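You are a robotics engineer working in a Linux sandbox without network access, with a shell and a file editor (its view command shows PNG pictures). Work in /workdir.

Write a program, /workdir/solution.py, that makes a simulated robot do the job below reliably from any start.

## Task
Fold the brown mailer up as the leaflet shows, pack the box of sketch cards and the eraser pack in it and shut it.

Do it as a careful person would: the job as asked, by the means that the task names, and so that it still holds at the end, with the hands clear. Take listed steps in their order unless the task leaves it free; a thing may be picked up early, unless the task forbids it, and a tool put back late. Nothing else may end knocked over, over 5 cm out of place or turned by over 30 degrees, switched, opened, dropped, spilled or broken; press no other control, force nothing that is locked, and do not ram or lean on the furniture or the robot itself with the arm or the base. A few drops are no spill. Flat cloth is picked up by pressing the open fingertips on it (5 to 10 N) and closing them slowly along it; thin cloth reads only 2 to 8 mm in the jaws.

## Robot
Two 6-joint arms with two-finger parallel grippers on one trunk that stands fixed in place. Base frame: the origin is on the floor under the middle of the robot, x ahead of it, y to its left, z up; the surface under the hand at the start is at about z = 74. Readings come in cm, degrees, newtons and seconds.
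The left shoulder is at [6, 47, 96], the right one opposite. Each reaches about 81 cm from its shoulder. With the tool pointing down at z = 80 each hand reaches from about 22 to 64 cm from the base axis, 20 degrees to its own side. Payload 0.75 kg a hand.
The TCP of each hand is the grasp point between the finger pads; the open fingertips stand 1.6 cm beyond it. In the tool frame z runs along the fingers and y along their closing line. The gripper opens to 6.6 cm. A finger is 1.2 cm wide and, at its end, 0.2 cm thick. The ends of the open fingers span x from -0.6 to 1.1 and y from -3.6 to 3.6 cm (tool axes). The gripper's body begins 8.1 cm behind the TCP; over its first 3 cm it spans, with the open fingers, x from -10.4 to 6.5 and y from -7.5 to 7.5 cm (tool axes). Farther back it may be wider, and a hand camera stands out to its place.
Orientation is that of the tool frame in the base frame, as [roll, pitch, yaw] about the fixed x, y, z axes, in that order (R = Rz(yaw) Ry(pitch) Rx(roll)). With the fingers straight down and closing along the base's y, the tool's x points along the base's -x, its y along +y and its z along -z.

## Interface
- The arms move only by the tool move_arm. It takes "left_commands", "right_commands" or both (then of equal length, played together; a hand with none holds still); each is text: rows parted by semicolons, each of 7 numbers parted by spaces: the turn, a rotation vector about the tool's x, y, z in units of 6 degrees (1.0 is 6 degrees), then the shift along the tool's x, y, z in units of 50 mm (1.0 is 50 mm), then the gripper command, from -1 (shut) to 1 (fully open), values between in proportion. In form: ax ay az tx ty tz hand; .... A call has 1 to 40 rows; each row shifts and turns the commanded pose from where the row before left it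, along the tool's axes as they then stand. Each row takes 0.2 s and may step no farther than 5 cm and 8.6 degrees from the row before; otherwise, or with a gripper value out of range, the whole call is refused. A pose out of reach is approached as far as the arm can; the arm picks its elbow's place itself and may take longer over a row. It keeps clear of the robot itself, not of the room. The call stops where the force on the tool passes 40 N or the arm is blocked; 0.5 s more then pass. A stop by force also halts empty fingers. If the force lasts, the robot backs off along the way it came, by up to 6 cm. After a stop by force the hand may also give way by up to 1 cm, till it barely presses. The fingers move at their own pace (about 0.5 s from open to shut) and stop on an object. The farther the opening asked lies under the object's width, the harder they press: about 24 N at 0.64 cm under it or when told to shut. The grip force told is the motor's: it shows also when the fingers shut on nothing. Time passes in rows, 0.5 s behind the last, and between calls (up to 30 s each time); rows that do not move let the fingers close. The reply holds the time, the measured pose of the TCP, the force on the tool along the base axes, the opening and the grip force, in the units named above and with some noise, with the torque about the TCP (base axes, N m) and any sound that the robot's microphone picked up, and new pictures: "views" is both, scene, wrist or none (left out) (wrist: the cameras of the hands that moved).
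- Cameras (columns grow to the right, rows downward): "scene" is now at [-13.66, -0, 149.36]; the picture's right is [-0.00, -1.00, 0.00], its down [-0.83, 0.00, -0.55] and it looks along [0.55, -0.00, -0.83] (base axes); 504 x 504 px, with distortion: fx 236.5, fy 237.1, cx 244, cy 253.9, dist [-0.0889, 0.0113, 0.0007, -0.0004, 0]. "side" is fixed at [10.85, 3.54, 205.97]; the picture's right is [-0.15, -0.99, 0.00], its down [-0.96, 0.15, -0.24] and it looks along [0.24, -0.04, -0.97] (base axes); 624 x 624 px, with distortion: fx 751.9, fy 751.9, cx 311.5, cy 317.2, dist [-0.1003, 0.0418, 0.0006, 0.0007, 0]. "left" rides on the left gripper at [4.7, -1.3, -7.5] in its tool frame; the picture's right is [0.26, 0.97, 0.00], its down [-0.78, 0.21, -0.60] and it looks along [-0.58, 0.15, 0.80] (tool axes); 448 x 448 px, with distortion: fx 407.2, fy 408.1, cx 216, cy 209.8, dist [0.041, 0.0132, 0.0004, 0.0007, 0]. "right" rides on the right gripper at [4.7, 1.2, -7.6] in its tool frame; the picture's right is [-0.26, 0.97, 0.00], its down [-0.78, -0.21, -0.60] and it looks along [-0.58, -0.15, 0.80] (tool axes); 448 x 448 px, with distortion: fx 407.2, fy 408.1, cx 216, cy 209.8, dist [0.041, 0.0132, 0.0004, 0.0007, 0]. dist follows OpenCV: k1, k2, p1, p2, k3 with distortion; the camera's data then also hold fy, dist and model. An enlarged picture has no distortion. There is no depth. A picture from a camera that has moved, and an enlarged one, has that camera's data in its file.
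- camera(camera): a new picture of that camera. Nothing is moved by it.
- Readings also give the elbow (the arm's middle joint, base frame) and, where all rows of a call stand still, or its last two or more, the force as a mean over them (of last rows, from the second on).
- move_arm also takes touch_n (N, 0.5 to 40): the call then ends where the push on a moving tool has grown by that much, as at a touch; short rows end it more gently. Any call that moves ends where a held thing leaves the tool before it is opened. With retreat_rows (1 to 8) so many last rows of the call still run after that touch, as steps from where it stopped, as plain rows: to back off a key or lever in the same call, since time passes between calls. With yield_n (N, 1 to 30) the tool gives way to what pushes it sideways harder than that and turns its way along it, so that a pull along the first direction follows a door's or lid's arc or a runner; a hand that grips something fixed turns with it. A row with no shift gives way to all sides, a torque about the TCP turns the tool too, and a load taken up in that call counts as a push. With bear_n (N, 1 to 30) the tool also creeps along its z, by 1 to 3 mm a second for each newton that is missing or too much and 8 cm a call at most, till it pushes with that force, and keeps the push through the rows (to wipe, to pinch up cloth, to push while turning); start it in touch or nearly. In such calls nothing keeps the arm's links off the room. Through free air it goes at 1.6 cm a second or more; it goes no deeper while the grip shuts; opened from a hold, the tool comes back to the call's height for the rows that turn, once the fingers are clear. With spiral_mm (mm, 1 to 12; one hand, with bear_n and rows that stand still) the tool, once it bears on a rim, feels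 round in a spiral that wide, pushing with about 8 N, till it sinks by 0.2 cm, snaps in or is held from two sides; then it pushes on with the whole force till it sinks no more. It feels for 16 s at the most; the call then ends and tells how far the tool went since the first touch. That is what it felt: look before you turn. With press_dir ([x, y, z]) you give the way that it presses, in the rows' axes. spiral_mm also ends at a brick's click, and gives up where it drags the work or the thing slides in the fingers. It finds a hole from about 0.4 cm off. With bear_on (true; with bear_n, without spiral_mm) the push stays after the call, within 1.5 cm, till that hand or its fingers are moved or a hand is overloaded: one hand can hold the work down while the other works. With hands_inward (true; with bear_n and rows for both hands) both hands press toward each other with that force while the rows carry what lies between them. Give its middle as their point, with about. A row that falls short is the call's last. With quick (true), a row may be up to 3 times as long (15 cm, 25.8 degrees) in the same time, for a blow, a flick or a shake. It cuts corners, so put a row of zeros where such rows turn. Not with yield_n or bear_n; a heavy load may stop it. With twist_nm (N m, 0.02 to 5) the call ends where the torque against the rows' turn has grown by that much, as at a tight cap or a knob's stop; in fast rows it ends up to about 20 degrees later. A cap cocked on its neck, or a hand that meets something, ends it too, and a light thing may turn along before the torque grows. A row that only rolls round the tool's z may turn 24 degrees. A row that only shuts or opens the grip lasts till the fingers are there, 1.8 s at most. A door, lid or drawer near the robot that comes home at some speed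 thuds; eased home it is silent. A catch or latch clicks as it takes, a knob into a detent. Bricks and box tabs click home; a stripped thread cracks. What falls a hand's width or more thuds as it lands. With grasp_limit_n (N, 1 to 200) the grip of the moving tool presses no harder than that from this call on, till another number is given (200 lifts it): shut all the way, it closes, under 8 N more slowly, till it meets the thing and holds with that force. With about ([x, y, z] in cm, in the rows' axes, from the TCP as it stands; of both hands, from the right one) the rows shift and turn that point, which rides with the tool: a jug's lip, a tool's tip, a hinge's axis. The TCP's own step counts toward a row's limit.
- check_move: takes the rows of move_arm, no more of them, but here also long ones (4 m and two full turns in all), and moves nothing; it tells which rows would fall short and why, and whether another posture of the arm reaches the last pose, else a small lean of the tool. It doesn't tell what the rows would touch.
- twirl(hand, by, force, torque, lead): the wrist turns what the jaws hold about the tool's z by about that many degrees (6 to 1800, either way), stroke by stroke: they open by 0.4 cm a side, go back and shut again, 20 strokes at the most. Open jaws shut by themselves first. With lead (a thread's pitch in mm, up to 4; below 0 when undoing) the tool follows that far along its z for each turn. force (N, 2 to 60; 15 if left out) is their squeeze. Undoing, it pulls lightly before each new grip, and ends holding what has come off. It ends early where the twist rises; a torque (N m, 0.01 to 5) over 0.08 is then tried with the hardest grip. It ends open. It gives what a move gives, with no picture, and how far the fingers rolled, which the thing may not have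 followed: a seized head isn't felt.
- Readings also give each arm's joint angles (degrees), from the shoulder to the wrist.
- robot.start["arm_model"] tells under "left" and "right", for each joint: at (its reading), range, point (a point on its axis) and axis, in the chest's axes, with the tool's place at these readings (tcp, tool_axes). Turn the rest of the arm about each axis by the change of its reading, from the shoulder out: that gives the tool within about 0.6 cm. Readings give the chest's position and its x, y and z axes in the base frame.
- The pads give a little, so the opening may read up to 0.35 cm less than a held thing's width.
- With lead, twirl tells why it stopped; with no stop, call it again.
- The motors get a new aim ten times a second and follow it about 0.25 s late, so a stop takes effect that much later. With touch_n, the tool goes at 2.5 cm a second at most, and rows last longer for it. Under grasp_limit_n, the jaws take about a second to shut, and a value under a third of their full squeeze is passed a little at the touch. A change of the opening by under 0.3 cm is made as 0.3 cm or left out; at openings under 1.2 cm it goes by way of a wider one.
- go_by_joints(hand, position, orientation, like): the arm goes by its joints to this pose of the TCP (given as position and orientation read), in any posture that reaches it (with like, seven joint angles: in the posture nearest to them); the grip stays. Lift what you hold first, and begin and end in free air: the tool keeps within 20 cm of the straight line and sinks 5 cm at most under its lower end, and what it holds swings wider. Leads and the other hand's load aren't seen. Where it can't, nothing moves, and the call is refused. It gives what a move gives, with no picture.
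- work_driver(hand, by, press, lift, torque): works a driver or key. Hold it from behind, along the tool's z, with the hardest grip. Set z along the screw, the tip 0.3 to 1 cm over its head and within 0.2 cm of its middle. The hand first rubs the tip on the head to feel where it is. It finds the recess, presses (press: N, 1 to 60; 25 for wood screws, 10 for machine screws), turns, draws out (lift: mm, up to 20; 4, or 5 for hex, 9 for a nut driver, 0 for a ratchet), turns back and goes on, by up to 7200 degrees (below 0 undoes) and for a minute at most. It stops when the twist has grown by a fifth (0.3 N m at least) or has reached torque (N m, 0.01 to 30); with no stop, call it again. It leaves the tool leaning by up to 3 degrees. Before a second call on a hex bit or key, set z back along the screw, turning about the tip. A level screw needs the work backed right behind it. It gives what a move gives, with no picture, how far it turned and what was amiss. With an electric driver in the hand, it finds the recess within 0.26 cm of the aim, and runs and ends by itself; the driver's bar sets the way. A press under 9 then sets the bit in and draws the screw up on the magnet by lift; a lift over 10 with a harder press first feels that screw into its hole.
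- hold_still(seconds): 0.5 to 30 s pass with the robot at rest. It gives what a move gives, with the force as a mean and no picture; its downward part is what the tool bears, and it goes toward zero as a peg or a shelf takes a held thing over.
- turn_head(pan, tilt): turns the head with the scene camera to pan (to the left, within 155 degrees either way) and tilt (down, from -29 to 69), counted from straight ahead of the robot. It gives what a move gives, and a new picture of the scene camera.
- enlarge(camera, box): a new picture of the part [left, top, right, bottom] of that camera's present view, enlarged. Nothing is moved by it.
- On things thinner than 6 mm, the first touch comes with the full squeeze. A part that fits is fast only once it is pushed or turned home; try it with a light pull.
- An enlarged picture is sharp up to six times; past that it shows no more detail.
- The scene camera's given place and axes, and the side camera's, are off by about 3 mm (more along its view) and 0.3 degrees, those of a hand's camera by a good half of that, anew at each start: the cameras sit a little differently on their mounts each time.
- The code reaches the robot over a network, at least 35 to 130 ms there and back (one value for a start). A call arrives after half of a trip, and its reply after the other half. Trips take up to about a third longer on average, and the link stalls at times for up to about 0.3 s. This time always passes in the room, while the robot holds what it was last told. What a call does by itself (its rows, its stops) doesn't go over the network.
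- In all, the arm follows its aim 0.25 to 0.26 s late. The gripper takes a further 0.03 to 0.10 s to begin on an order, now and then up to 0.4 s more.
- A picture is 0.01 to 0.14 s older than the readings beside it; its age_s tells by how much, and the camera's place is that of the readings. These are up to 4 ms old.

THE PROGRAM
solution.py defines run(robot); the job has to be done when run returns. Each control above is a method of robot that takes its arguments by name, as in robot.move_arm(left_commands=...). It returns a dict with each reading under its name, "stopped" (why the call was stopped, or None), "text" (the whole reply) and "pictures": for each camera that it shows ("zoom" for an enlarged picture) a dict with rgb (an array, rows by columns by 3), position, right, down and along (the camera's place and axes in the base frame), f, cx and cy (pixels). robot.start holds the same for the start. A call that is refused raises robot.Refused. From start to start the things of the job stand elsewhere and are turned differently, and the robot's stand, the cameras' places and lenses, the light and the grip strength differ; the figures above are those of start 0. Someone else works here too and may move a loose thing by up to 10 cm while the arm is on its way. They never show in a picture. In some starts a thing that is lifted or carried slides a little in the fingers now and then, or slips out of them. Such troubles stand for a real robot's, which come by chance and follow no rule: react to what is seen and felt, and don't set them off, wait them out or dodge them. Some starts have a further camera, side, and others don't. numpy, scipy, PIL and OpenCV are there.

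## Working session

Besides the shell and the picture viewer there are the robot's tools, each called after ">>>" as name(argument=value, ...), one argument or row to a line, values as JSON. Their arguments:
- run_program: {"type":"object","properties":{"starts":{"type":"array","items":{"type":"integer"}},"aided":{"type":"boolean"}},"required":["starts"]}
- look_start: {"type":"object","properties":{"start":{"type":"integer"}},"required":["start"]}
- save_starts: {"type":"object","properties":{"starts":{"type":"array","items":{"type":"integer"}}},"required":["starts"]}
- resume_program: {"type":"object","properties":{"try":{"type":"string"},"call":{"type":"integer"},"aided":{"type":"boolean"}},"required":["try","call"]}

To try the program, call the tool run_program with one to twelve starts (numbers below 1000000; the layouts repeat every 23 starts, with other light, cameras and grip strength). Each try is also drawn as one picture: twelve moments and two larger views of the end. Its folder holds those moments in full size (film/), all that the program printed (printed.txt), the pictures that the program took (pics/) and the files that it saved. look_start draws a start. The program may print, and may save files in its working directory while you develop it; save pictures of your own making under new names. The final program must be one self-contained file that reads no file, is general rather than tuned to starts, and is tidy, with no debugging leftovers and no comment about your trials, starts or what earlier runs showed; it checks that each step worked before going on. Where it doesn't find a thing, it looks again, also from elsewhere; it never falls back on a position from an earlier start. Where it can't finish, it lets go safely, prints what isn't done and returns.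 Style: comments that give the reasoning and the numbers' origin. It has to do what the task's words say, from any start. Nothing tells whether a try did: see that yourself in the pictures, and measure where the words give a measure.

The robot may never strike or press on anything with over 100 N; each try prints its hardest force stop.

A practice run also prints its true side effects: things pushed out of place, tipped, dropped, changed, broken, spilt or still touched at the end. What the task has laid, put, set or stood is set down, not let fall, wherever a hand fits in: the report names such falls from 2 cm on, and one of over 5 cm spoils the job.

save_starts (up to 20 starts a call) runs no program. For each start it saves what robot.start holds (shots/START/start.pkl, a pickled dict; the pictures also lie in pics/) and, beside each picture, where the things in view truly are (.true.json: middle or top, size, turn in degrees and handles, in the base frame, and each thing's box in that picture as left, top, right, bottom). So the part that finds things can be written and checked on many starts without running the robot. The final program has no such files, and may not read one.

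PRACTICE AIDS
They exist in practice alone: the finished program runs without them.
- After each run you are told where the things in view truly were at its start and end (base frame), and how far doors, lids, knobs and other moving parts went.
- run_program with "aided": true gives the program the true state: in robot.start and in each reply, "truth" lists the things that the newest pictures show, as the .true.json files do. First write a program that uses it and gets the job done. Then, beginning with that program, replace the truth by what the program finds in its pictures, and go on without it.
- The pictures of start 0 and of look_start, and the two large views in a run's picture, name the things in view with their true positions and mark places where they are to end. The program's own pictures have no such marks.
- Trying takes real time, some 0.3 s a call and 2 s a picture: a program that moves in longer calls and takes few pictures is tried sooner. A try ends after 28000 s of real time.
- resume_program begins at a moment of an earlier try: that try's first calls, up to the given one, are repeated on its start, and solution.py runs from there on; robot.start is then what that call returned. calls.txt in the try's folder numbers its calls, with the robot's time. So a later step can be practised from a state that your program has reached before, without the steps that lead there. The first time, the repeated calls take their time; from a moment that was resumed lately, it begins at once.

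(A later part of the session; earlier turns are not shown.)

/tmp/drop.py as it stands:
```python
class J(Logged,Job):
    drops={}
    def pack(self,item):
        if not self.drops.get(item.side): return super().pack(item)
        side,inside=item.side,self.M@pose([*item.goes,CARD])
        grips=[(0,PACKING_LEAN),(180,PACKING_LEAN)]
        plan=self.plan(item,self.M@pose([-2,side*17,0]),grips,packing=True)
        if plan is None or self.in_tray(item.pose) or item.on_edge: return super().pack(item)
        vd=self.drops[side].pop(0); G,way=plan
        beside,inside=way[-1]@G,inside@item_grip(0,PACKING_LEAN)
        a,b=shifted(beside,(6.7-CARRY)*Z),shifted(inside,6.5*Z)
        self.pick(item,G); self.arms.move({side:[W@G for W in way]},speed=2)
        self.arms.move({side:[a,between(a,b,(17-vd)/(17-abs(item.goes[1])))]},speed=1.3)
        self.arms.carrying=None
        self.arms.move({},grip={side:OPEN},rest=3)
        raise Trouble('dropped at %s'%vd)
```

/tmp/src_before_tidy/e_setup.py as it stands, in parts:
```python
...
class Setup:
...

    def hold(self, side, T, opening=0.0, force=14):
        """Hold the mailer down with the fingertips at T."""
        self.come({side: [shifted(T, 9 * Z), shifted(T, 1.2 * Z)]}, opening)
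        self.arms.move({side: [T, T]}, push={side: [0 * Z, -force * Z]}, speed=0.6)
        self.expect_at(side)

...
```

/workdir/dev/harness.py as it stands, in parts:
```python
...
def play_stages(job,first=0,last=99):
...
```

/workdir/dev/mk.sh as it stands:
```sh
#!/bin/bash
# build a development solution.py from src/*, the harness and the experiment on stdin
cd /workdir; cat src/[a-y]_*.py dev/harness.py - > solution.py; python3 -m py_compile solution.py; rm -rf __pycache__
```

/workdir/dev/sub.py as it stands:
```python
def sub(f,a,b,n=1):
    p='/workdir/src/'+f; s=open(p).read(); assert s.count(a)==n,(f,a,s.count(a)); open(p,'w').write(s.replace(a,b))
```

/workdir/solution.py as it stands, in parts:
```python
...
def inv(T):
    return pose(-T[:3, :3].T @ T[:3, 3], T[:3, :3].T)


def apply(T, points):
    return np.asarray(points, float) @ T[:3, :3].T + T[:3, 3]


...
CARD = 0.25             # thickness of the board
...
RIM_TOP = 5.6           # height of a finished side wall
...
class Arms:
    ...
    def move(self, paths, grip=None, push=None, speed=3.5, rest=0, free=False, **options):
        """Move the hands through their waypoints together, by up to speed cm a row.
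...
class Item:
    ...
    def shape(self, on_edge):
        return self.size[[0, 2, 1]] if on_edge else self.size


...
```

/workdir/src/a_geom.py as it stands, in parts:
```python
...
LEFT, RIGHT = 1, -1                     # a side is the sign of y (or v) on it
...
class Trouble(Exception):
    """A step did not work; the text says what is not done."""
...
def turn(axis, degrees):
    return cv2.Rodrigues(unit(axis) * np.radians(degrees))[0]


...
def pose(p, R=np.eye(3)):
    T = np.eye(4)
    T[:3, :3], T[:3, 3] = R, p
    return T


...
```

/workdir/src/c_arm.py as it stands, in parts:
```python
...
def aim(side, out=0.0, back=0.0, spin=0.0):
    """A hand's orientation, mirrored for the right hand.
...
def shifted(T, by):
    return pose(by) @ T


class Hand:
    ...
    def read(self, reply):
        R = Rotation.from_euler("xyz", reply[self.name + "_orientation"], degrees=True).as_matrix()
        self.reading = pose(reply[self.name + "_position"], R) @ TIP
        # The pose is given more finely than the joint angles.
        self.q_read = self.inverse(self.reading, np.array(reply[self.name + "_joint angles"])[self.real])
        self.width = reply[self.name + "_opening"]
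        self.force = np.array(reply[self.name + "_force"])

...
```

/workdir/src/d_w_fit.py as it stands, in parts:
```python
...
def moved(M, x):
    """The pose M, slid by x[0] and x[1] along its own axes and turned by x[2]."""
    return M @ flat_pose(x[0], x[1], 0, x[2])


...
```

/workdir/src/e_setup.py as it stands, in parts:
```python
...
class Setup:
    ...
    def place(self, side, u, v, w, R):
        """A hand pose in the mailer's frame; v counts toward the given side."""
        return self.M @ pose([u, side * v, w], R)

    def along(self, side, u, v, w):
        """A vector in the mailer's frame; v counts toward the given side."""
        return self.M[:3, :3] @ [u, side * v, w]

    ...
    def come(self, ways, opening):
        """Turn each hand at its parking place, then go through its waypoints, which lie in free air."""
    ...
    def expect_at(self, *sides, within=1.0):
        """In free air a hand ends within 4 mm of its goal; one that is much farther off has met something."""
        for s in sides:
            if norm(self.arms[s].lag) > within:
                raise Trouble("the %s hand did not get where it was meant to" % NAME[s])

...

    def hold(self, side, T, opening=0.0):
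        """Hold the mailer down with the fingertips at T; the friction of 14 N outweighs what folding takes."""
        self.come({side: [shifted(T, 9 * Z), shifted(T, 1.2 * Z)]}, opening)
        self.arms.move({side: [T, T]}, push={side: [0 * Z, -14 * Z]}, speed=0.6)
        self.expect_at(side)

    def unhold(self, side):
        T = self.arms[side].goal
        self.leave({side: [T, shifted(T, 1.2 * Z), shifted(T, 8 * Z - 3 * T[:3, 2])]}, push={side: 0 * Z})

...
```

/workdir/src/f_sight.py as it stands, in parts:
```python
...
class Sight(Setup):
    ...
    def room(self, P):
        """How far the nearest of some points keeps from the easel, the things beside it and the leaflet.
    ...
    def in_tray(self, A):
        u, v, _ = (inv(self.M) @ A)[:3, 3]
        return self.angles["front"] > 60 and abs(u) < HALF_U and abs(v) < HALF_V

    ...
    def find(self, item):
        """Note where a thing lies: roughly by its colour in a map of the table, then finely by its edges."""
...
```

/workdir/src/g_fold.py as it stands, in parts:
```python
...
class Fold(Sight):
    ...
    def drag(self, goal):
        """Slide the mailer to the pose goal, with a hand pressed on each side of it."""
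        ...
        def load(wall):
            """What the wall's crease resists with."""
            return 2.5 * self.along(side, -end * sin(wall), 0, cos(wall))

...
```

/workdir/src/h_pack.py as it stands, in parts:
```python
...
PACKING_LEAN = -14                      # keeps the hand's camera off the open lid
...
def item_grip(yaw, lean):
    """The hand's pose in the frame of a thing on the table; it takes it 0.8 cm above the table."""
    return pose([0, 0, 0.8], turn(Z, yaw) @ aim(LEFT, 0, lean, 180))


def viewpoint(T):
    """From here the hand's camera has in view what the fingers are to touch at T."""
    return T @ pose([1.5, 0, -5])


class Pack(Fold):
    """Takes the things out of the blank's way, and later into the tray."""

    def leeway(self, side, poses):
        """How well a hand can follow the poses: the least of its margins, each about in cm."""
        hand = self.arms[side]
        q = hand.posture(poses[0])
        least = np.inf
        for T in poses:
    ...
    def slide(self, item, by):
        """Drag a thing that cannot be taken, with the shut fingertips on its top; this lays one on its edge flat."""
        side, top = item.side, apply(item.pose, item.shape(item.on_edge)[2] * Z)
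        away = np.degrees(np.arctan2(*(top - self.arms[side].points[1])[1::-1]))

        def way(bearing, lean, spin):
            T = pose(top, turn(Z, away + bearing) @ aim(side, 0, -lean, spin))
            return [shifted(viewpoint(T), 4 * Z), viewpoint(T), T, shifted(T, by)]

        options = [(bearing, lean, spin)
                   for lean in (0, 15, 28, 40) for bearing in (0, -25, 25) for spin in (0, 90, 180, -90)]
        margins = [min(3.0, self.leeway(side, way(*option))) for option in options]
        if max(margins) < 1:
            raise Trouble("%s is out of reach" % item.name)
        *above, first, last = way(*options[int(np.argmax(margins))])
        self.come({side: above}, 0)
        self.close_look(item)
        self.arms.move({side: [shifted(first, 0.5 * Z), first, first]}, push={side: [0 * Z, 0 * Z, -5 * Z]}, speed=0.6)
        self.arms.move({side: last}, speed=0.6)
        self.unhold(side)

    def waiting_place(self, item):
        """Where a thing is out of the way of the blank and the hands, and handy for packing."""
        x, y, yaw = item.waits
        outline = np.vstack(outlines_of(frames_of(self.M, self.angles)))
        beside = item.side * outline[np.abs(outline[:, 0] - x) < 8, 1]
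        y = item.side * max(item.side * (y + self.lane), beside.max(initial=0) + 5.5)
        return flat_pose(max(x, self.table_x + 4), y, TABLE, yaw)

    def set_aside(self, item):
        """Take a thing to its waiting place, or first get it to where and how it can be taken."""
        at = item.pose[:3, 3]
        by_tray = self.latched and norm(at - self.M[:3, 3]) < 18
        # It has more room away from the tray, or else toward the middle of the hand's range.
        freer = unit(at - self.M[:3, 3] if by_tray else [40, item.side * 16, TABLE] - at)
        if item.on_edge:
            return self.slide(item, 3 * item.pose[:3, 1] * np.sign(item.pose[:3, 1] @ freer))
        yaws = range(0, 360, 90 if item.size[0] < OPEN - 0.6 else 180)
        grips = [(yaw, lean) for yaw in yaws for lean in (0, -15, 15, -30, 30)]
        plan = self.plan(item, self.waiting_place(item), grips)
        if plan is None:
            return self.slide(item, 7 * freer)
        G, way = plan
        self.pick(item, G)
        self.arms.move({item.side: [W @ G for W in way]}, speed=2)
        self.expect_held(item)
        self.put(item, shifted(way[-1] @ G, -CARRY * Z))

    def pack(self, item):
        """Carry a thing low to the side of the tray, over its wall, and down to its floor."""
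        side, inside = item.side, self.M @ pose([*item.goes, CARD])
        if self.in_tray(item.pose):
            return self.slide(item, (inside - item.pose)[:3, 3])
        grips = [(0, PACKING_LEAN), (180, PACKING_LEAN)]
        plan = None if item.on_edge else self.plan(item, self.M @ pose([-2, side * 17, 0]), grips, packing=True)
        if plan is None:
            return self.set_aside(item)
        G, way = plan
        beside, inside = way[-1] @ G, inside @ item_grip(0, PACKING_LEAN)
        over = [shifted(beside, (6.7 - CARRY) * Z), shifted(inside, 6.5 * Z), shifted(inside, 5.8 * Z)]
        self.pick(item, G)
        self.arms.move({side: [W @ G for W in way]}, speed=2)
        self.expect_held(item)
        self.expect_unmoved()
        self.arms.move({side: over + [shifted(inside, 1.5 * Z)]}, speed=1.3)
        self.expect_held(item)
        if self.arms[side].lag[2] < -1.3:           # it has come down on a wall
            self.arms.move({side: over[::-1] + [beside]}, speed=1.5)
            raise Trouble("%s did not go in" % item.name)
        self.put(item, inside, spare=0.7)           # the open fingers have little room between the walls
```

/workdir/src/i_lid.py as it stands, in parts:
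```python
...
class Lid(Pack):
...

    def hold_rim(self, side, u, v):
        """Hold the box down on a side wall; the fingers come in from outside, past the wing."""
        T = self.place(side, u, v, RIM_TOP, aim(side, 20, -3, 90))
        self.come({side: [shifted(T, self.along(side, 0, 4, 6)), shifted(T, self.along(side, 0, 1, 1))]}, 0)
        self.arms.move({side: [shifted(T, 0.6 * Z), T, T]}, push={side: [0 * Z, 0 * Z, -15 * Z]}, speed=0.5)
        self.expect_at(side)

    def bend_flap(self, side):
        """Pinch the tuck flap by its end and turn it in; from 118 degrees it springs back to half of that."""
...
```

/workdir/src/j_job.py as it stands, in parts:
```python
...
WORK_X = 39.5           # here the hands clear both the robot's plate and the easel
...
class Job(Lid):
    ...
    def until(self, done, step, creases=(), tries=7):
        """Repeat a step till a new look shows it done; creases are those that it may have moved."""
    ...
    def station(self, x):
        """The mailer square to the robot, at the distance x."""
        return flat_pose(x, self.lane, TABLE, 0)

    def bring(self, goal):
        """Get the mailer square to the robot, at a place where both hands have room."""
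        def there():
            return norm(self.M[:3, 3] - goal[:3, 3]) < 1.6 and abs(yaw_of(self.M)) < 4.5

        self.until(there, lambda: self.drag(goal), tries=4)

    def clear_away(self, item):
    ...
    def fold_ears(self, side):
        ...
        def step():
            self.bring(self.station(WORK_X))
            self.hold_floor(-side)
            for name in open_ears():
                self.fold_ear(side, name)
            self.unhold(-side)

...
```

```bash
cd /workdir && tail -15 solution.py; ls runs | tail -12; grep -n -E "FIND|!!|slide" runs/064*/log.txt | cut -c1-190 | head -50
```

```text
        if not self.drops.get(item.side): return super().pack(item)
        side,inside=item.side,self.M@pose([*item.goes,CARD])
        grips=[(0,PACKING_LEAN),(180,PACKING_LEAN)]
        plan=self.plan(item,self.M@pose([-2,side*17,0]),grips,packing=True)
        if plan is None or self.in_tray(item.pose) or item.on_edge: return super().pack(item)
        vd=self.drops[side].pop(0); G,way=plan
        beside,inside=way[-1]@G,inside@item_grip(0,PACKING_LEAN)
        a,b=shifted(beside,(6.7-CARRY)*Z),shifted(inside,6.5*Z)
        self.pick(item,G); self.arms.move({side:[W@G for W in way]},speed=2)
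        self.arms.move({side:[a,between(a,b,(17-vd)/(17-abs(item.goes[1])))]},speed=1.3)
        self.arms.carrying=None
        self.arms.move({},grip={side:OPEN},rest=3)
        raise Trouble('dropped at %s'%vd)
def run(robot):
    job=load(robot,J,'061_start23','s8'); job.drops={RIGHT:[8.3],LEFT:[9.1]}; play_stages(job,9,10)
060_start11
061_start23
061_start24
061_start25
061_start28
061_start30
061_start33
061_start4
061_start50
062_start23
063_start23
064_start23
2:FIND the box of sketch cards (49.68 -43.04 -24.3) in M (9.89 -37.38 -24.3)  true (49.83 -43.28 -24.3) tilt 0
12:!! Looking again, as dropped at 8.3.
19:FIND the box of sketch cards (38.95 -9.35 0.0) in M (-0.93 -3.69 0.1)  true (39.12 -9.42 -0.3) tilt 180
20:  #259 come:902<slide | r -3.4 -6.5 5.7 lag 0.1 0.1 0.1 F 0 -1 2 o0.00
22:!! Looking again, as the box of sketch cards is not where it was seen.
29:FIND the box of sketch cards (38.95 -9.35 0.0) in M (-0.93 -3.69 0.2)  true (39.12 -9.42 -0.3) tilt 180
30:  #270 come:902<slide | r -3.3 -6.8 5.6 lag 0.0 0.4 0.3 F -1 -1 2 o0.00
33:  #273 slide:1668<pack | r -0.1 -3.6 2.9 lag -0.9 -0.1 -0.8 F -1 -4 16 o0.00
34:  #274 slide:1669<pack | r 0.9 -2.9 2.0 lag -0.5 0.5 0.0 F -4 -7 12 o0.00
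37:FIND the box of sketch cards (39.25 -9.02 0.0) in M (-0.75 -3.62 -0.0)  true (39.32 -9.12 0.7) tilt 180
38:  #279 come:902<slide | r -3.2 -6.3 6.0 lag 0.1 -0.0 -0.1 F 2 1 2 o0.00
41:  #282 slide:1668<pack | r 0.0 -3.6 2.8 lag -0.7 -0.0 -0.7 F -2 -8 18 o0.00
42:  #283 slide:1669<pack | r 0.9 -2.9 2.0 lag -0.5 0.5 0.0 F -4 -7 13 o0.00
45:FIND the box of sketch cards (39.42 -8.65 -179.4) in M (-0.70 -3.55 -179.8)  true (39.62 -8.62 0.7) tilt 180
46:  #288 come:902<slide | r -2.6 -4.5 6.5 lag 0.0 0.1 0.3 F -0 0 2 o0.00
49:  #291 slide:1668<pack | r 0.0 -3.3 2.8 lag -0.7 -0.2 -0.8 F -2 -4 16 o0.00
50:  #292 slide:1669<pack | r 1.0 -2.8 2.3 lag -0.6 0.4 -0.2 F -4 -8 16 o0.00
53:FIND the box of sketch cards (39.63 -8.33 0.6) in M (-0.61 -3.49 0.0)  true (39.72 -8.32 0.7) tilt 180
56:FIND the eraser pack (27.80 27.25 -100.5) in M (-12.10 32.20 -101.0)  true (27.93 27.45 79.7) tilt 0
66:!! Looking again, as dropped at 9.1.
76:FIND the eraser pack (38.79 5.92 -179.1) in M (-1.33 10.77 -179.6) edge true (39.00 5.98 0.7) tilt 90
77:  #320 come:902<slide | l -2.4 11.3 9.0 lag 0.1 -0.1 0.1 F 0 -0 2 o0.00
80:  #323 slide:1668<set_aside | l -1.3 10.9 4.2 lag -0.0 -0.1 -0.2 F -3 4 12 o0.00
81:  #324 slide:1669<set_aside | l -1.7 14.3 3.2 lag 0.4 -0.5 0.8 F 2 -4 -3 o0.00
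84:FIND the eraser pack (38.68 7.18 7.2) in M (-1.44 12.03 6.7)  true (38.81 7.29 6.7) tilt 180
96:FIND the eraser pack (27.72 27.26 79.8) in M (-12.18 32.22 79.2)  true (27.83 27.55 -100.3) tilt 180
109:FIND the eraser pack (39.78 -1.02 0.3) in M (-0.38 3.67 -0.0)  true (39.96 -1.02 179.7) tilt 180
111:!! all done, t=859
```

```bash
cd /workdir && python3 - <<'EOF'
exec(open('dev/sub.py').read())
sub('src/h_pack.py','''        def way(bearing, lean, spin):
            T = pose(top, turn(Z, away + bearing) @ aim(side, 0, -lean, spin))
            return [shifted(viewpoint(T), 4 * Z), viewpoint(T), T, shifted(T, by)]

        options = [(bearing, lean, spin)
                   for lean in (0, 15, 28, 40) for bearing in (0, -25, 25) for spin in (0, 90, 180, -90)]
        margins = [min(3.0, self.leeway(side, way(*option))) for option in options]
        if max(margins) < 1:
            raise Trouble("%s is out of reach" % item.name)
        *above, first, last = way(*options[int(np.argmax(margins))])
''','''        def way(R):
            T = pose(top, R)
            return [shifted(viewpoint(T), 4 * Z), viewpoint(T), T, shifted(T, by)]

        if self.in_tray(item.pose):         # between front wall and lid the hand fits only as it does for packing
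            R = (self.M @ item_grip(0, PACKING_LEAN))[:3, :3]
        else:
            options = [turn(Z, away + bearing) @ aim(side, 0, -lean, spin)
                       for lean in (0, 15, 28, 40) for bearing in (0, -25, 25) for spin in (0, 90, 180, -90)]
            R = max(options, key=lambda R: min(3.0, self.leeway(side, way(R))))
            if self.leeway(side, way(R)) < 1:
                raise Trouble("%s is out of reach" % item.name)
        *above, first, last = way(R)
''')
EOF
(cat /tmp/drop.py; cat <<'EOF'

def run(robot):
    job=load(robot,J,'061_start23','s8'); job.drops={RIGHT:[8.3],LEFT:[7.6]}; play_stages(job,9,10)
EOF
) | dev/mk.sh; head -3 runs/064*/calls.txt; ls runs/064*
```

```text
1 1.0 s move_arm
2 4.6 s move_arm
3 5.7 s turn_head
calls.txt
data2.pkl
film
film.png
log.txt
pics
printed.txt
solution.py
state_s10.pkl
state_s9.pklTraceback (most recent call last):
  File "<stdin>", line 2, in <module>
  File "<string>", line 2, in sub
FileNotFoundError: [Errno 2] No such file or directory: '/workdir/src/src/h_pack.py'
```

>>> resume_program(
  try="061_start23",
  call=239,
  aided=true,
)

```text
start 23: the program ran to its end; ended at 807 s after 96 calls; force stops 0; side effects: sketch cards was dropped, not set down; eraser pack was dropped, not set down; box of sketch cards was let fall 6 cm into its place; eraser pack was let fall 6 cm into its place; picture: runs/065_start23/film.png
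truly, at the start (base frame, cm): brown mailer middle [31.8, -3.1, 74.1], turned -107.0 degrees; box of sketch cards middle [51.7, -25.3, 74.9], turned 31.0 degrees; brown mailer inside top [32.2, -3.2, 74.3], turned -107.0 degrees; eraser pack middle [53.6, 14.7, 74.9], turned -160.0 degrees; brown mailer left outer wall middle [35.3, 8.4, 74.1], turned to -0.0 degrees (shut 90.0, open 0.0); brown mailer left wall top middle [36.1, 11.2, 74.1], turned to 0.0 degrees (shut 90.0, open 0.0); brown mailer left inner wall middle [37.0, 14.0, 74.1], turned to 0.0 degrees (shut 90.0, open 0.0); brown mailer left front ear middle [27.1, 10.4, 74.1], turned to -0.0 degrees (shut 90.0, open 0.0); brown mailer left back ear middle [43.2, 5.5, 74.1], turned to 0.0 degrees (shut 90.0, open 0.0); brown mailer right back ear middle [36.5, -16.7, 74.1], turned to 0.0 degrees (shut 90.0, open 0.0); brown mailer right inner wall middle [26.6, -20.3, 74.1], turned to 0.0 degrees (shut 90.0, open 0.0); brown mailer front wall middle [23.6, -0.7, 74.1], turned to 0.0 degrees (shut 90.0, open 0.0); brown mailer right lid wing middle [45.3, -17.8, 74.1], turned to 0.0 degrees (shut 90.0, open 0.0); brown mailer right wall top middle [27.5, -17.5, 74.1], turned to 0.0 degrees (shut 90.0, open 0.0); brown mailer back wall middle [40.0, -5.6, 74.1], turned to -0.0 degrees (shut 90.0, open 0.0); brown mailer right outer wall middle [28.3, -14.6, 74.1], turned to -0.0 degrees (shut 90.0, open 0.0)
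truly, at the end (base frame, cm): brown mailer middle [40.2, -4.9, 74.1], turned -89.0 degrees; box of sketch cards middle [39.5, -8.3, 75.2], turned 2.0 degrees; brown mailer inside top [40.6, -4.9, 74.3], turned -89.0 degrees; eraser pack middle [39.2, -0.5, 75.2], turned 1.0 degrees; brown mailer right lid wing middle [46.2, -15.0, 85.3], turned to 0.0 degrees (shut 90.0, open 0.0); brown mailer tuck flap middle [46.1, -4.8, 93.2], turned to 0.0 degrees (shut 90.0, open 0.0); brown mailer right wall top middle [40.3, -13.9, 79.5], turned to 81.9 degrees (shut 90.0, open 0.0); board clip middle [45.8, 34.5, 77.9], turned -90.0 degrees; stump cup middle [34.0, 41.0, 77.0], turned -80.0 degrees; brown mailer right outer wall middle [40.3, -14.3, 76.8], turned to 89.5 degrees (shut 90.0, open 0.0); brown mailer right inner wall middle [40.3, -13.6, 76.9], turned to 97.3 degrees (shut 90.0, open 0.0); brown mailer left lid wing middle [45.9, 5.3, 85.3], turned to 0.0 degrees (shut 90.0, open 0.0); brown mailer lid middle [46.1, -4.8, 85.2], turned to 0.3 degrees (shut 90.0, open 0.0); drawing board middle [53.0, 38.5, 82.2], turned -90.0 degrees; board clip middle [45.8, 42.5, 77.9], turned -90.0 degrees; brown mailer left wall top middle [40.1, 4.1, 79.5], turned to 79.9 degrees (shut 90.0, open 0.0)
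truly, parts that move: brown mailer left outer wall turns from 90 (shut) to 0 (open) degrees: -0 at the start, -0 to 89.6 on the way, 89.6 at the end; brown mailer left wall top turns from 90 (shut) to 0 (open) degrees: 0 at the start, 0 to 79.9 on the way, 79.9 at the end; brown mailer left inner wall turns from 90 (shut) to 0 (open) degrees: 0 at the start, 0 to 99.2 on the way, 99.2 at the end; brown mailer left front ear turns from 90 (shut) to 0 (open) degrees: -0 at the start, -0 to 89.5 on the way, 89.5 at the end; brown mailer left back ear turns from 90 (shut) to 0 (open) degrees: 0 at the start, 0 to 0 on the way, 0 at the end; brown mailer right back ear turns from 90 (shut) to 0 (open) degrees: 0 at the start, 0 to 0 on the way, 0 at the end; brown mailer right inner wall turns from 90 (shut) to 0 (open) degrees: 0 at the start, 0 to 97.5 on the way, 97.3 at the end; brown mailer front wall turns from 90 (shut) to 0 (open) degrees: 0 at the start, 0 to 90.9 on the way, 89.7 at the end
Looking again, as dropped at 8.3.
Looking again, as the box of sketch cards is not where it was seen.
Looking again, as the box of sketch cards is not where it was seen.
Looking again, as dropped at 7.6.
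all done, t=806
```

```bash
cd /workdir && python3 - <<'EOF'
exec(open('dev/sub.py').read())
sub('h_pack.py','''        def way(bearing, lean, spin):
            T = pose(top, turn(Z, away + bearing) @ aim(side, 0, -lean, spin))
            return [shifted(viewpoint(T), 4 * Z), viewpoint(T), T, shifted(T, by)]

        options = [(bearing, lean, spin)
                   for lean in (0, 15, 28, 40) for bearing in (0, -25, 25) for spin in (0, 90, 180, -90)]
        margins = [min(3.0, self.leeway(side, way(*option))) for option in options]
        if max(margins) < 1:
            raise Trouble("%s is out of reach" % item.name)
        *above, first, last = way(*options[int(np.argmax(margins))])
''','''        def way(R):
            T = pose(top, R)
            return [shifted(viewpoint(T), 4 * Z), viewpoint(T), T, shifted(T, by)]

        if self.in_tray(item.pose):         # between front wall and lid the hand fits only as it does for packing
            R = (self.M @ item_grip(0, PACKING_LEAN))[:3, :3]
        else:
            options = [turn(Z, away + bearing) @ aim(side, 0, -lean, spin)
                       for lean in (0, 15, 28, 40) for bearing in (0, -25, 25) for spin in (0, 90, 180, -90)]
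            R = max(options, key=lambda R: min(3.0, self.leeway(side, way(R))))
            if self.leeway(side, way(R)) < 1:
                raise Trouble("%s is out of reach" % item.name)
        *above, first, last = way(R)
''')
EOF
(cat /tmp/drop.py; cat <<'EOF'

def run(robot):
    job=load(robot,J,'061_start23','s8'); job.drops={RIGHT:[8.3],LEFT:[7.6]}; play_stages(job,9,10)
EOF
) | dev/mk.sh; grep -c "between front wall and lid" solution.py; grep -n -E "FIND|!!|slide" runs/065*/log.txt | cut -c1-150 | head -30
```

```text
1
2:FIND the box of sketch cards (49.68 -43.04 -24.3) in M (9.89 -37.38 -24.3)  true (49.83 -43.28 -24.3) tilt 0
12:!! Looking again, as dropped at 8.3.
19:FIND the box of sketch cards (38.80 -9.28 0.6) in M (-1.00 -3.63 0.8)  true (38.92 -9.32 -0.3) tilt 180
20:  #259 come:902<slide | r -3.5 -6.4 5.7 lag 0.2 0.1 0.1 F -1 -1 2 o0.00
22:!! Looking again, as the box of sketch cards is not where it was seen.
29:FIND the box of sketch cards (38.85 -9.27 0.0) in M (-0.95 -3.62 0.2)  true (38.92 -9.32 -0.3) tilt 180
30:  #270 come:902<slide | r -3.4 -6.8 5.5 lag 0.1 0.5 0.3 F -0 -1 2 o0.00
33:  #273 slide:1668<pack | r -0.2 -3.4 2.9 lag -0.8 -0.2 -0.8 F -0 -3 15 o0.00
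34:  #274 slide:1669<pack | r 0.8 -2.8 2.1 lag -0.4 0.4 -0.0 F -3 -6 10 o0.00
37:FIND the box of sketch cards (38.86 -9.18 0.6) in M (-0.95 -3.59 0.7)  true (39.02 -9.22 0.7) tilt 180
38:  #279 come:902<slide | r -3.4 -6.3 6.0 lag 0.2 0.0 -0.1 F -0 0 1 o0.00
41:  #282 slide:1668<pack | r -0.1 -3.4 2.9 lag -0.8 -0.2 -0.8 F -1 -6 16 o0.00
42:  #283 slide:1669<pack | r 0.8 -2.9 2.1 lag -0.4 0.5 -0.0 F -2 -7 9 o0.00
45:FIND the box of sketch cards (38.99 -9.00 0.3) in M (-0.81 -3.52 0.6)  true (39.12 -9.02 0.7) tilt 180
46:  #288 come:902<slide | r -3.4 -6.4 5.6 lag 0.3 0.2 0.3 F -1 -1 2 o0.00
49:  #291 slide:1668<pack | r 0.0 -3.4 2.8 lag -0.8 -0.1 -0.8 F -2 -5 16 o0.00
50:  #292 slide:1669<pack | r 0.9 -2.9 2.1 lag -0.5 0.5 -0.0 F -4 -8 13 o0.00
53:FIND the box of sketch cards (39.20 -8.70 1.2) in M (-0.73 -3.43 1.1)  true (39.32 -8.82 0.7) tilt 180
54:  #297 come:902<slide | r -3.3 -6.3 5.6 lag 0.2 0.2 0.3 F -1 -1 2 o0.00
56:!! Looking again, as the box of sketch cards is not where it was seen.
63:FIND the box of sketch cards (39.20 -8.70 1.2) in M (-0.74 -3.43 0.9)  true (39.32 -8.82 0.7) tilt 180
64:  #308 come:902<slide | r -3.3 -6.0 5.6 lag 0.3 -0.1 0.3 F 0 -1 2 o0.00
67:  #311 slide:1668<pack | r 0.0 -3.4 2.8 lag -0.8 0.0 -0.8 F -3 -6 16 o0.00
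68:  #312 slide:1669<pack | r 0.9 -2.9 2.0 lag -0.5 0.5 0.0 F -5 -6 10 o0.00
71:FIND the box of sketch cards (39.37 -8.42 -179.4) in M (-0.69 -3.39 -179.9)  true (39.52 -8.42 1.7) tilt 180
74:FIND the eraser pack (27.80 27.25 -100.5) in M (-11.92 32.38 -101.0)  true (27.93 27.45 79.7) tilt 0
84:!! Looking again, as dropped at 7.6.
91:FIND the eraser pack (39.08 -0.65 0.6) in M (-0.91 4.38 0.0)  true (39.27 -0.62 0.7) tilt 180
93:!! all done, t=806
```

>>> resume_program(
  try="061_start23",
  call=239,
  aided=true,
)

```text
start 23: the program ran to its end; ended at 861 s after 101 calls; force stops 0; side effects: sketch cards was dropped, not set down; box of sketch cards was let fall 6 cm into its place; picture: runs/066_start23/film.png
truly, at the start (base frame, cm): brown mailer middle [31.8, -3.1, 74.1], turned -107.0 degrees; box of sketch cards middle [51.7, -25.3, 74.9], turned 31.0 degrees; brown mailer inside top [32.2, -3.2, 74.3], turned -107.0 degrees; eraser pack middle [53.6, 14.7, 74.9], turned -160.0 degrees; brown mailer left outer wall middle [35.3, 8.4, 74.1], turned to -0.0 degrees (shut 90.0, open 0.0); brown mailer left wall top middle [36.1, 11.2, 74.1], turned to 0.0 degrees (shut 90.0, open 0.0); brown mailer left inner wall middle [37.0, 14.0, 74.1], turned to 0.0 degrees (shut 90.0, open 0.0); brown mailer left front ear middle [27.1, 10.4, 74.1], turned to -0.0 degrees (shut 90.0, open 0.0); brown mailer left back ear middle [43.2, 5.5, 74.1], turned to 0.0 degrees (shut 90.0, open 0.0); brown mailer right back ear middle [36.5, -16.7, 74.1], turned to 0.0 degrees (shut 90.0, open 0.0); brown mailer right inner wall middle [26.6, -20.3, 74.1], turned to 0.0 degrees (shut 90.0, open 0.0); brown mailer front wall middle [23.6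, -0.7, 74.1], turned to 0.0 degrees (shut 90.0, open 0.0); brown mailer right lid wing middle [45.3, -17.8, 74.1], turned to 0.0 degrees (shut 90.0, open 0.0); brown mailer right wall top middle [27.5, -17.5, 74.1], turned to 0.0 degrees (shut 90.0, open 0.0); brown mailer back wall middle [40.0, -5.6, 74.1], turned to -0.0 degrees (shut 90.0, open 0.0); brown mailer right outer wall middle [28.3, -14.6, 74.1], turned to -0.0 degrees (shut 90.0, open 0.0)
truly, at the end (base frame, cm): brown mailer middle [39.9, -4.6, 74.1], turned -87.0 degrees; box of sketch cards middle [39.1, -8.1, 75.2], turned 4.0 degrees; brown mailer inside top [40.3, -4.6, 74.3], turned -87.0 degrees; eraser pack middle [27.7, 27.5, 74.9], turned 80.0 degrees; brown mailer right lid wing middle [46.3, -14.4, 85.3], turned to 0.0 degrees (shut 90.0, open 0.0); brown mailer tuck flap middle [45.9, -4.3, 93.2], turned to 0.0 degrees (shut 90.0, open 0.0); brown mailer right wall top middle [40.3, -13.6, 79.5], turned to 81.9 degrees (shut 90.0, open 0.0); board clip middle [45.8, 34.5, 77.9], turned -90.0 degrees; brown mailer right front ear middle [37.0, -13.7, 76.7], turned to 89.5 degrees (shut 90.0, open 0.0); stump cup middle [34.0, 41.0, 77.0], turned -80.0 degrees; brown mailer right outer wall middle [40.4, -13.9, 76.8], turned to 89.5 degrees (shut 90.0, open 0.0); brown mailer left lid wing middle [45.5, 5.8, 85.3], turned to 0.0 degrees (shut 90.0, open 0.0); brown mailer right inner wall middle [40.3, -13.2, 76.9], turned to 97.3 degrees (shut 90.0, open 0.0); brown mailer lid middle [45.9, -4.3, 85.2], turned to 0.4 degrees (shut 90.0, open 0.0); drawing board middle [53.0, 38.5, 82.2], turned -90.0 degrees; board clip middle [45.8, 42.5, 77.9], turned -90.0 degrees
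truly, parts that move: brown mailer left outer wall turns from 90 (shut) to 0 (open) degrees: -0 at the start, -0 to 90.6 on the way, 89.5 at the end; brown mailer left wall top turns from 90 (shut) to 0 (open) degrees: 0 at the start, 0 to 81.6 on the way, 81.6 at the end; brown mailer left inner wall turns from 90 (shut) to 0 (open) degrees: 0 at the start, 0 to 99.2 on the way, 97.5 at the end; brown mailer left front ear turns from 90 (shut) to 0 (open) degrees: -0 at the start, -0 to 91 on the way, 89.5 at the end; brown mailer left back ear turns from 90 (shut) to 0 (open) degrees: 0 at the start, 0 to 0 on the way, 0 at the end; brown mailer right back ear turns from 90 (shut) to 0 (open) degrees: 0 at the start, 0 to 0 on the way, 0 at the end; brown mailer right inner wall turns from 90 (shut) to 0 (open) degrees: 0 at the start, 0 to 97.5 on the way, 97.3 at the end; brown mailer front wall turns from 90 (shut) to 0 (open) degrees: 0 at the start, 0 to 89.4 on the way, 89.4 at the end
Looking again, as dropped at 8.3.
Looking again, as the box of sketch cards is not where it was seen.
Looking again, as the box of sketch cards is not where it was seen.
Looking again, as the box of sketch cards is not where it was seen.
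Looking again, as the box of sketch cards is not where it was seen.
NOT DONE: a step did not work in 7 tries
```

```bash
cd /workdir && grep -n -E "FIND|!!|slide|CLOSE" runs/066*/log.txt | cut -c1-150 | head -30
```

```text
2:FIND the box of sketch cards (49.68 -43.04 -24.3) in M (9.89 -37.38 -24.3)  true (49.83 -43.28 -24.3) tilt 0
5:CLOSE (0.25 -0.25 -0.6)
12:!! Looking again, as dropped at 8.3.
19:FIND the box of sketch cards (38.84 -9.18 -179.4) in M (-0.97 -3.52 -179.2)  true (39.02 -9.22 0.7) tilt 180
20:  #259 come:902<slide | r -0.5 -3.5 7.3 lag -0.2 0.0 0.0 F 1 1 2 o0.00
22:!! Looking again, as the box of sketch cards is not where it was seen.
29:FIND the box of sketch cards (38.84 -9.18 -179.4) in M (-0.97 -3.52 -179.2)  true (39.02 -9.22 0.7) tilt 180
30:  #270 come:902<slide | r -0.5 -3.5 7.6 lag -0.2 -0.0 -0.3 F 1 2 2 o0.00
32:CLOSE (0.00 0.00 -0.0)
33:  #273 slide:1671<pack | r -1.0 -3.7 2.1 lag 0.0 0.2 -0.1 F -0 -3 10 o0.00
34:  #274 slide:1672<pack | r 0.0 -2.6 2.1 lag 0.3 0.2 -0.0 F -7 -7 11 o0.00
37:FIND the box of sketch cards (39.95 -8.00 0.6) in M (-1.01 -3.52 0.8)  true (40.13 -8.02 0.7) tilt 180
45:  #289 come:902<slide | r -0.1 -3.4 7.1 lag -0.1 0.2 0.1 F 1 0 1 o0.00
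47:!! Looking again, as the box of sketch cards is not where it was seen.
54:FIND the box of sketch cards (39.38 -8.30 -177.3) in M (-1.02 -3.48 -178.7)  true (39.52 -8.32 2.7) tilt 180
55:  #300 come:902<slide | r -0.9 -3.6 7.0 lag 0.2 0.1 0.2 F 0 1 3 o0.00
57:CLOSE (-0.62 0.00 -1.8)
58:  #303 slide:1671<pack | r -0.9 -3.5 2.1 lag -0.1 0.1 -0.0 F 0 1 14 o0.00
59:  #304 slide:1672<pack | r 0.2 -2.4 2.1 lag 0.1 0.0 -0.1 F -7 -7 11 o0.00
62:FIND the box of sketch cards (40.58 -7.13 -177.9) in M (-0.99 -3.49 -178.9)  true (40.63 -7.23 2.7) tilt 180
70:  #319 come:902<slide | r 1.1 -2.4 6.8 lag -0.2 -0.0 0.4 F 1 0 2 o0.00
72:!! Looking again, as the box of sketch cards is not where it was seen.
79:FIND the box of sketch cards (38.95 -8.20 3.6) in M (-1.01 -3.44 1.2)  true (39.12 -8.22 3.7) tilt 180
80:  #330 come:902<slide | r -0.8 -3.4 7.2 lag 0.0 -0.0 0.1 F 1 1 2 o0.00
82:!! Looking again, as the box of sketch cards is not where it was seen.
89:FIND the box of sketch cards (38.95 -8.20 3.6) in M (-1.01 -3.44 1.2)  true (39.12 -8.22 3.7) tilt 180
90:!! NOT DONE: a step did not work in 7 tries
```

```bash
cd /workdir && python3 - <<'EOF'
exec(open('dev/sub.py').read())
sub('h_pack.py','''        if self.in_tray(item.pose):         # between front wall and lid the hand fits only as it does for packing
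            R = (self.M @ item_grip(0, PACKING_LEAN))[:3, :3]
        else:
            options = [turn(Z, away + bearing) @ aim(side, 0, -lean, spin)
                       for lean in (0, 15, 28, 40) for bearing in (0, -25, 25) for spin in (0, 90, 180, -90)]
            R = max(options, key=lambda R: min(3.0, self.leeway(side, way(R))))
            if self.leeway(side, way(R)) < 1:
                raise Trouble("%s is out of reach" % item.name)
        *above, first, last = way(R)
''','''        ways = [way(turn(Z, away + bearing) @ aim(side, 0, -lean, spin))
                for lean in (0, 15, 28, 40) for bearing in (0, -25, 25) for spin in (0, 90, 180, -90)]
        margins = [min(3.0, self.leeway(side, poses)) for poses in ways]
        if max(margins) < 1:
            raise Trouble("%s is out of reach" % item.name)
        *above, first, last = ways[int(np.argmax(margins))]
''')
sub('h_pack.py','''        self.arms.move({side: last}, speed=0.6)
        self.unhold(side)

''','''        self.arms.move({side: last}, speed=0.6)
        self.unhold(side)

    def slide_inside(self, item):
        """Drag a thing that lies amiss in the tray to its place; the other hand keeps the tray from going along."""
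        A = inv(self.M) @ item.pose
        side, by = LEFT if A[1, 3] > 0 else RIGHT, [*item.goes, CARD] - A[:3, 3]
        if item.on_edge:
            by = toppling(A, -A[:3, 3])
        first = pose(apply(A, item.shape(item.on_edge)[2] * Z), aim(side, 15, -16, 90))     # clear of lid and walls
        self.hold_rim(-side, -2, 8.95)
        self.hold(side, self.M @ first, force=5)
        self.arms.move({side: self.M @ shifted(first, by)}, speed=0.6)
        self.unhold(side)
        self.unhold(-side)

''')
sub('h_pack.py','''            return self.slide(item, 3 * item.pose[:3, 1] * np.sign(item.pose[:3, 1] @ freer))''','''            return self.slide(item, toppling(item.pose, freer))''')
sub('h_pack.py','''            return self.slide(item, (inside - item.pose)[:3, 3])''','''            return self.slide_inside(item)''')
sub('h_pack.py','''class Pack(Fold):''','''def toppling(A, toward):
    """The drag on the top of a thing that stands on its edge at A which lays it flat."""
    return 3 * A[:3, 1] * np.sign(A[:3, 1] @ toward)


class Pack(Fold):''')
sub('h_pack.py','''"""Drag a thing that cannot be taken, with the shut fingertips on its top; this lays one on its edge flat."""''','''"""Drag a thing that cannot be taken, with the shut fingertips on its top."""''')
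rim='''    def hold_rim(self, side, u, v):
        """Hold the box down on a side wall; the fingers come in from outside, past the wing."""
        T = self.place(side, u, v, RIM_TOP, aim(side, 20, -3, 90))
        self.come({side: [shifted(T, self.along(side, 0, 4, 6)), shifted(T, self.along(side, 0, 1, 1))]}, 0)
        self.arms.move({side: [shifted(T, 0.6 * Z), T, T]}, push={side: [0 * Z, 0 * Z, -15 * Z]}, speed=0.5)
        self.expect_at(side)

'''
sub('i_lid.py',rim,'')
sub('e_setup.py','''    def unhold(self, side):''',rim+'''    def unhold(self, side):''')
sub('e_setup.py','''def hold(self, side, T, opening=0.0):''','''def hold(self, side, T, opening=0.0, force=14):''')
sub('e_setup.py','''push={side: [0 * Z, -14 * Z]}, speed=0.6)''','''push={side: [0 * Z, -force * Z]}, speed=0.6)''')
EOF
(cat /tmp/drop.py; cat <<'EOF'

def run(robot):
    job=load(robot,J,'061_start23','s8'); job.drops={RIGHT:[8.3],LEFT:[8.4]}; play_stages(job,9,10)
EOF
) | dev/mk.sh; grep -c "slide_inside" solution.py
```

```text
2
```

>>> resume_program(
  try="061_start23",
  call=239,
  aided=true,
)

```text
start 23: the program ran to its end; ended at 842 s after 98 calls; force stops 1, the hardest at 40 N; side effects: eraser pack was let fall 2 cm into its place; picture: runs/067_start23/film.png
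truly, at the start (base frame, cm): brown mailer middle [31.8, -3.1, 74.1], turned -107.0 degrees; box of sketch cards middle [51.7, -25.3, 74.9], turned 31.0 degrees; brown mailer inside top [32.2, -3.2, 74.3], turned -107.0 degrees; eraser pack middle [53.6, 14.7, 74.9], turned -160.0 degrees; brown mailer left outer wall middle [35.3, 8.4, 74.1], turned to -0.0 degrees (shut 90.0, open 0.0); brown mailer left wall top middle [36.1, 11.2, 74.1], turned to 0.0 degrees (shut 90.0, open 0.0); brown mailer left inner wall middle [37.0, 14.0, 74.1], turned to 0.0 degrees (shut 90.0, open 0.0); brown mailer left front ear middle [27.1, 10.4, 74.1], turned to -0.0 degrees (shut 90.0, open 0.0); brown mailer left back ear middle [43.2, 5.5, 74.1], turned to 0.0 degrees (shut 90.0, open 0.0); brown mailer right back ear middle [36.5, -16.7, 74.1], turned to 0.0 degrees (shut 90.0, open 0.0); brown mailer right inner wall middle [26.6, -20.3, 74.1], turned to 0.0 degrees (shut 90.0, open 0.0); brown mailer front wall middle [23.6, -0.7, 74.1], turned to 0.0 degrees (shut 90.0, open 0.0); brown mailer right lid wing middle [45.3, -17.8, 74.1], turned to 0.0 degrees (shut 90.0, open 0.0); brown mailer right wall top middle [27.5, -17.5, 74.1], turned to 0.0 degrees (shut 90.0, open 0.0); brown mailer back wall middle [40.0, -5.6, 74.1], turned to -0.0 degrees (shut 90.0, open 0.0); brown mailer right outer wall middle [28.3, -14.6, 74.1], turned to -0.0 degrees (shut 90.0, open 0.0)
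truly, at the end (base frame, cm): brown mailer middle [40.5, -4.6, 74.1], turned -88.0 degrees; box of sketch cards middle [40.7, -7.2, 75.2], turned 2.0 degrees; brown mailer inside top [40.9, -4.6, 74.3], turned -88.0 degrees; eraser pack middle [39.0, -0.1, 75.2], turned 1.0 degrees; brown mailer right lid wing middle [46.7, -14.6, 85.3], turned to 0.0 degrees (shut 90.0, open 0.0); brown mailer tuck flap middle [46.4, -4.5, 93.2], turned to 0.0 degrees (shut 90.0, open 0.0); brown mailer right wall top middle [40.7, -13.7, 79.5], turned to 82.2 degrees (shut 90.0, open 0.0); board clip middle [45.8, 34.5, 77.9], turned -90.0 degrees; stump cup middle [34.0, 41.0, 77.0], turned -80.0 degrees; brown mailer left lid wing middle [46.1, 5.7, 85.3], turned to 0.0 degrees (shut 90.0, open 0.0); brown mailer right outer wall middle [40.7, -14.0, 76.8], turned to 89.5 degrees (shut 90.0, open 0.0); brown mailer right inner wall middle [40.7, -13.3, 76.9], turned to 97.0 degrees (shut 90.0, open 0.0); drawing board middle [53.0, 38.5, 82.2], turned -90.0 degrees; brown mailer lid middle [46.4, -4.5, 85.2], turned to 0.4 degrees (shut 90.0, open 0.0); board clip middle [45.8, 42.5, 77.9], turned -90.0 degrees; brown mailer left wall top middle [40.2, 4.4, 79.5], turned to 80.0 degrees (shut 90.0, open 0.0)
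truly, parts that move: brown mailer left outer wall turns from 90 (shut) to 0 (open) degrees: -0 at the start, -0 to 90.6 on the way, 89.6 at the end; brown mailer left wall top turns from 90 (shut) to 0 (open) degrees: 0 at the start, 0 to 80 on the way, 80 at the end; brown mailer left inner wall turns from 90 (shut) to 0 (open) degrees: 0 at the start, 0 to 99.2 on the way, 99.1 at the end; brown mailer left front ear turns from 90 (shut) to 0 (open) degrees: -0 at the start, -0 to 91 on the way, 89.5 at the end; brown mailer left back ear turns from 90 (shut) to 0 (open) degrees: 0 at the start, 0 to 0 on the way, 0 at the end; brown mailer right back ear turns from 90 (shut) to 0 (open) degrees: 0 at the start, 0 to 0 on the way, 0 at the end; brown mailer right inner wall turns from 90 (shut) to 0 (open) degrees: 0 at the start, 0 to 97.5 on the way, 97 at the end; brown mailer front wall turns from 90 (shut) to 0 (open) degrees: 0 at the start, 0 to 89.4 on the way, 89.4 at the end
Looking again, as dropped at 8.3.
Looking again, as the mailer has been moved.
Looking again, as a move was cut short: stopped in row 14 (right hand): the force on the tool passed its limit at 40 N (the readings are from after the stop); the commanded pose is now the measured one.
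Looking again, as dropped at 8.4.
all done, t=841
```

```bash
cd /workdir && grep -n -E "FIND|!!|slide|CLOSE|hold" runs/067*/log.txt | cut -c1-150 | head -40
```

```text
2:FIND the box of sketch cards (49.68 -43.04 -24.3) in M (9.89 -37.38 -24.3)  true (49.83 -43.28 -24.3) tilt 0
5:CLOSE (0.28 -0.25 -0.3)
12:!! Looking again, as dropped at 8.3.
19:FIND the box of sketch cards (42.33 -14.97 3.0) in M (2.54 -9.30 3.2)  true (38.69 -13.91 0.7) tilt 5
20:  #259 come:902<slide | r 0.6 -10.0 6.9 lag -0.0 0.1 -0.0 F 1 -0 3 o0.00
22:!! Looking again, as the mailer has been moved.
29:FIND the box of sketch cards (38.41 -14.03 -3.3) in M (-0.89 -12.44 -0.2)  true (38.49 -14.11 -3.3) tilt 0
37:  #278 come:902<hold_rim | l -2.0 10.0 6.5 lag -0.0 -0.1 0.1 F -4 3 2 o0.00
38:  #280 hold_rim:933<slide_inside | l -2.1 9.0 5.6 lag 0.1 -0.0 -0.0 F -1 1 23 o0.00
41:  #281 come:902<hold | r -0.3 -8.8 5.7 lag 0.0 0.0 0.0 F 1 1 1 o0.00
42:!! Looking again, as a move was cut short: stopped in row 14 (right hand): the force on the tool passed its limit at 40 N (the readings are from af
53:FIND the box of sketch cards (38.45 -17.25 0.0) in M (-2.15 -12.40 -1.4)  true (38.57 -17.31 -0.3) tilt 0
54:  #294 come:902<slide | r -4.6 -13.9 6.4 lag 0.1 -0.1 -0.2 F 1 1 2 o0.00
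56:CLOSE (0.08 -0.10 -1.5)
57:  #297 slide:1680<set_aside | r -2.4 -12.3 1.8 lag 0.2 -0.1 0.0 F -4 -1 5 o0.00
58:  #298 slide:1681<set_aside | r -3.5 -19.2 1.8 lag 0.1 -0.1 0.0 F 3 3 -2 o0.00
59:  #299 leave:896<unhold | r -8.9 -22.3 30.2 lag 0.1 0.3 -0.2 F -0 0 -2 o0.00
61:FIND the box of sketch cards (37.51 -24.14 178.8) in M (-3.26 -19.26 177.4)  true (37.63 -24.31 -1.3) tilt 0
64:CLOSE (-0.20 0.15 -0.0)
74:FIND the box of sketch cards (40.54 -7.34 2.1) in M (0.16 -2.61 0.8)  true (40.73 -7.33 1.7) tilt 0
77:FIND the eraser pack (27.77 27.21 -100.8) in M (-11.83 32.22 -102.1)  true (27.93 27.45 79.7) tilt 0
80:CLOSE (-0.27 0.05 0.6)
87:!! Looking again, as dropped at 8.4.
94:FIND the eraser pack (38.86 -0.24 -178.8) in M (-1.35 4.56 179.8)  true (39.07 -0.22 0.7) tilt 180
96:!! all done, t=841
```

```bash
cd /workdir && python3 - <<'EOF'
exec(open('dev/sub.py').read())
sub('j_job.py','''        """Get the mailer square to the robot, at a place where both hands have room."""''','''        """Get the mailer square to the robot, where both hands have room; tells whether it had to be moved."""''')
sub('j_job.py','''        self.until(there, lambda: self.drag(goal), tries=4)
''','''        astray = not there()
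        self.until(there, lambda: self.drag(goal), tries=4)
        return astray
''')
sub('j_job.py','''            self.bring(self.station(WORK_X))
            self.pack(item)
''','''            if self.bring(self.station(WORK_X)):
                self.find(item)         # it may have gone along
            self.pack(item)
''')
EOF
dev/mk.sh <<'EOF'
class J(Logged,Job):
    def pack(self,item):
        g=item.goes
        if self.wrong.get(item.side): item.goes=self.wrong[item.side].pop()
        try: return super().pack(item)
        finally: item.goes=g
def run(robot):
    job=load(robot,J,'061_start23','s8'); job.wrong={RIGHT:[(-0.9,-3.0)],LEFT:[(-2.7,3.9)]}; play_stages(job,9,10)
EOF
```

```text
(no output)
```

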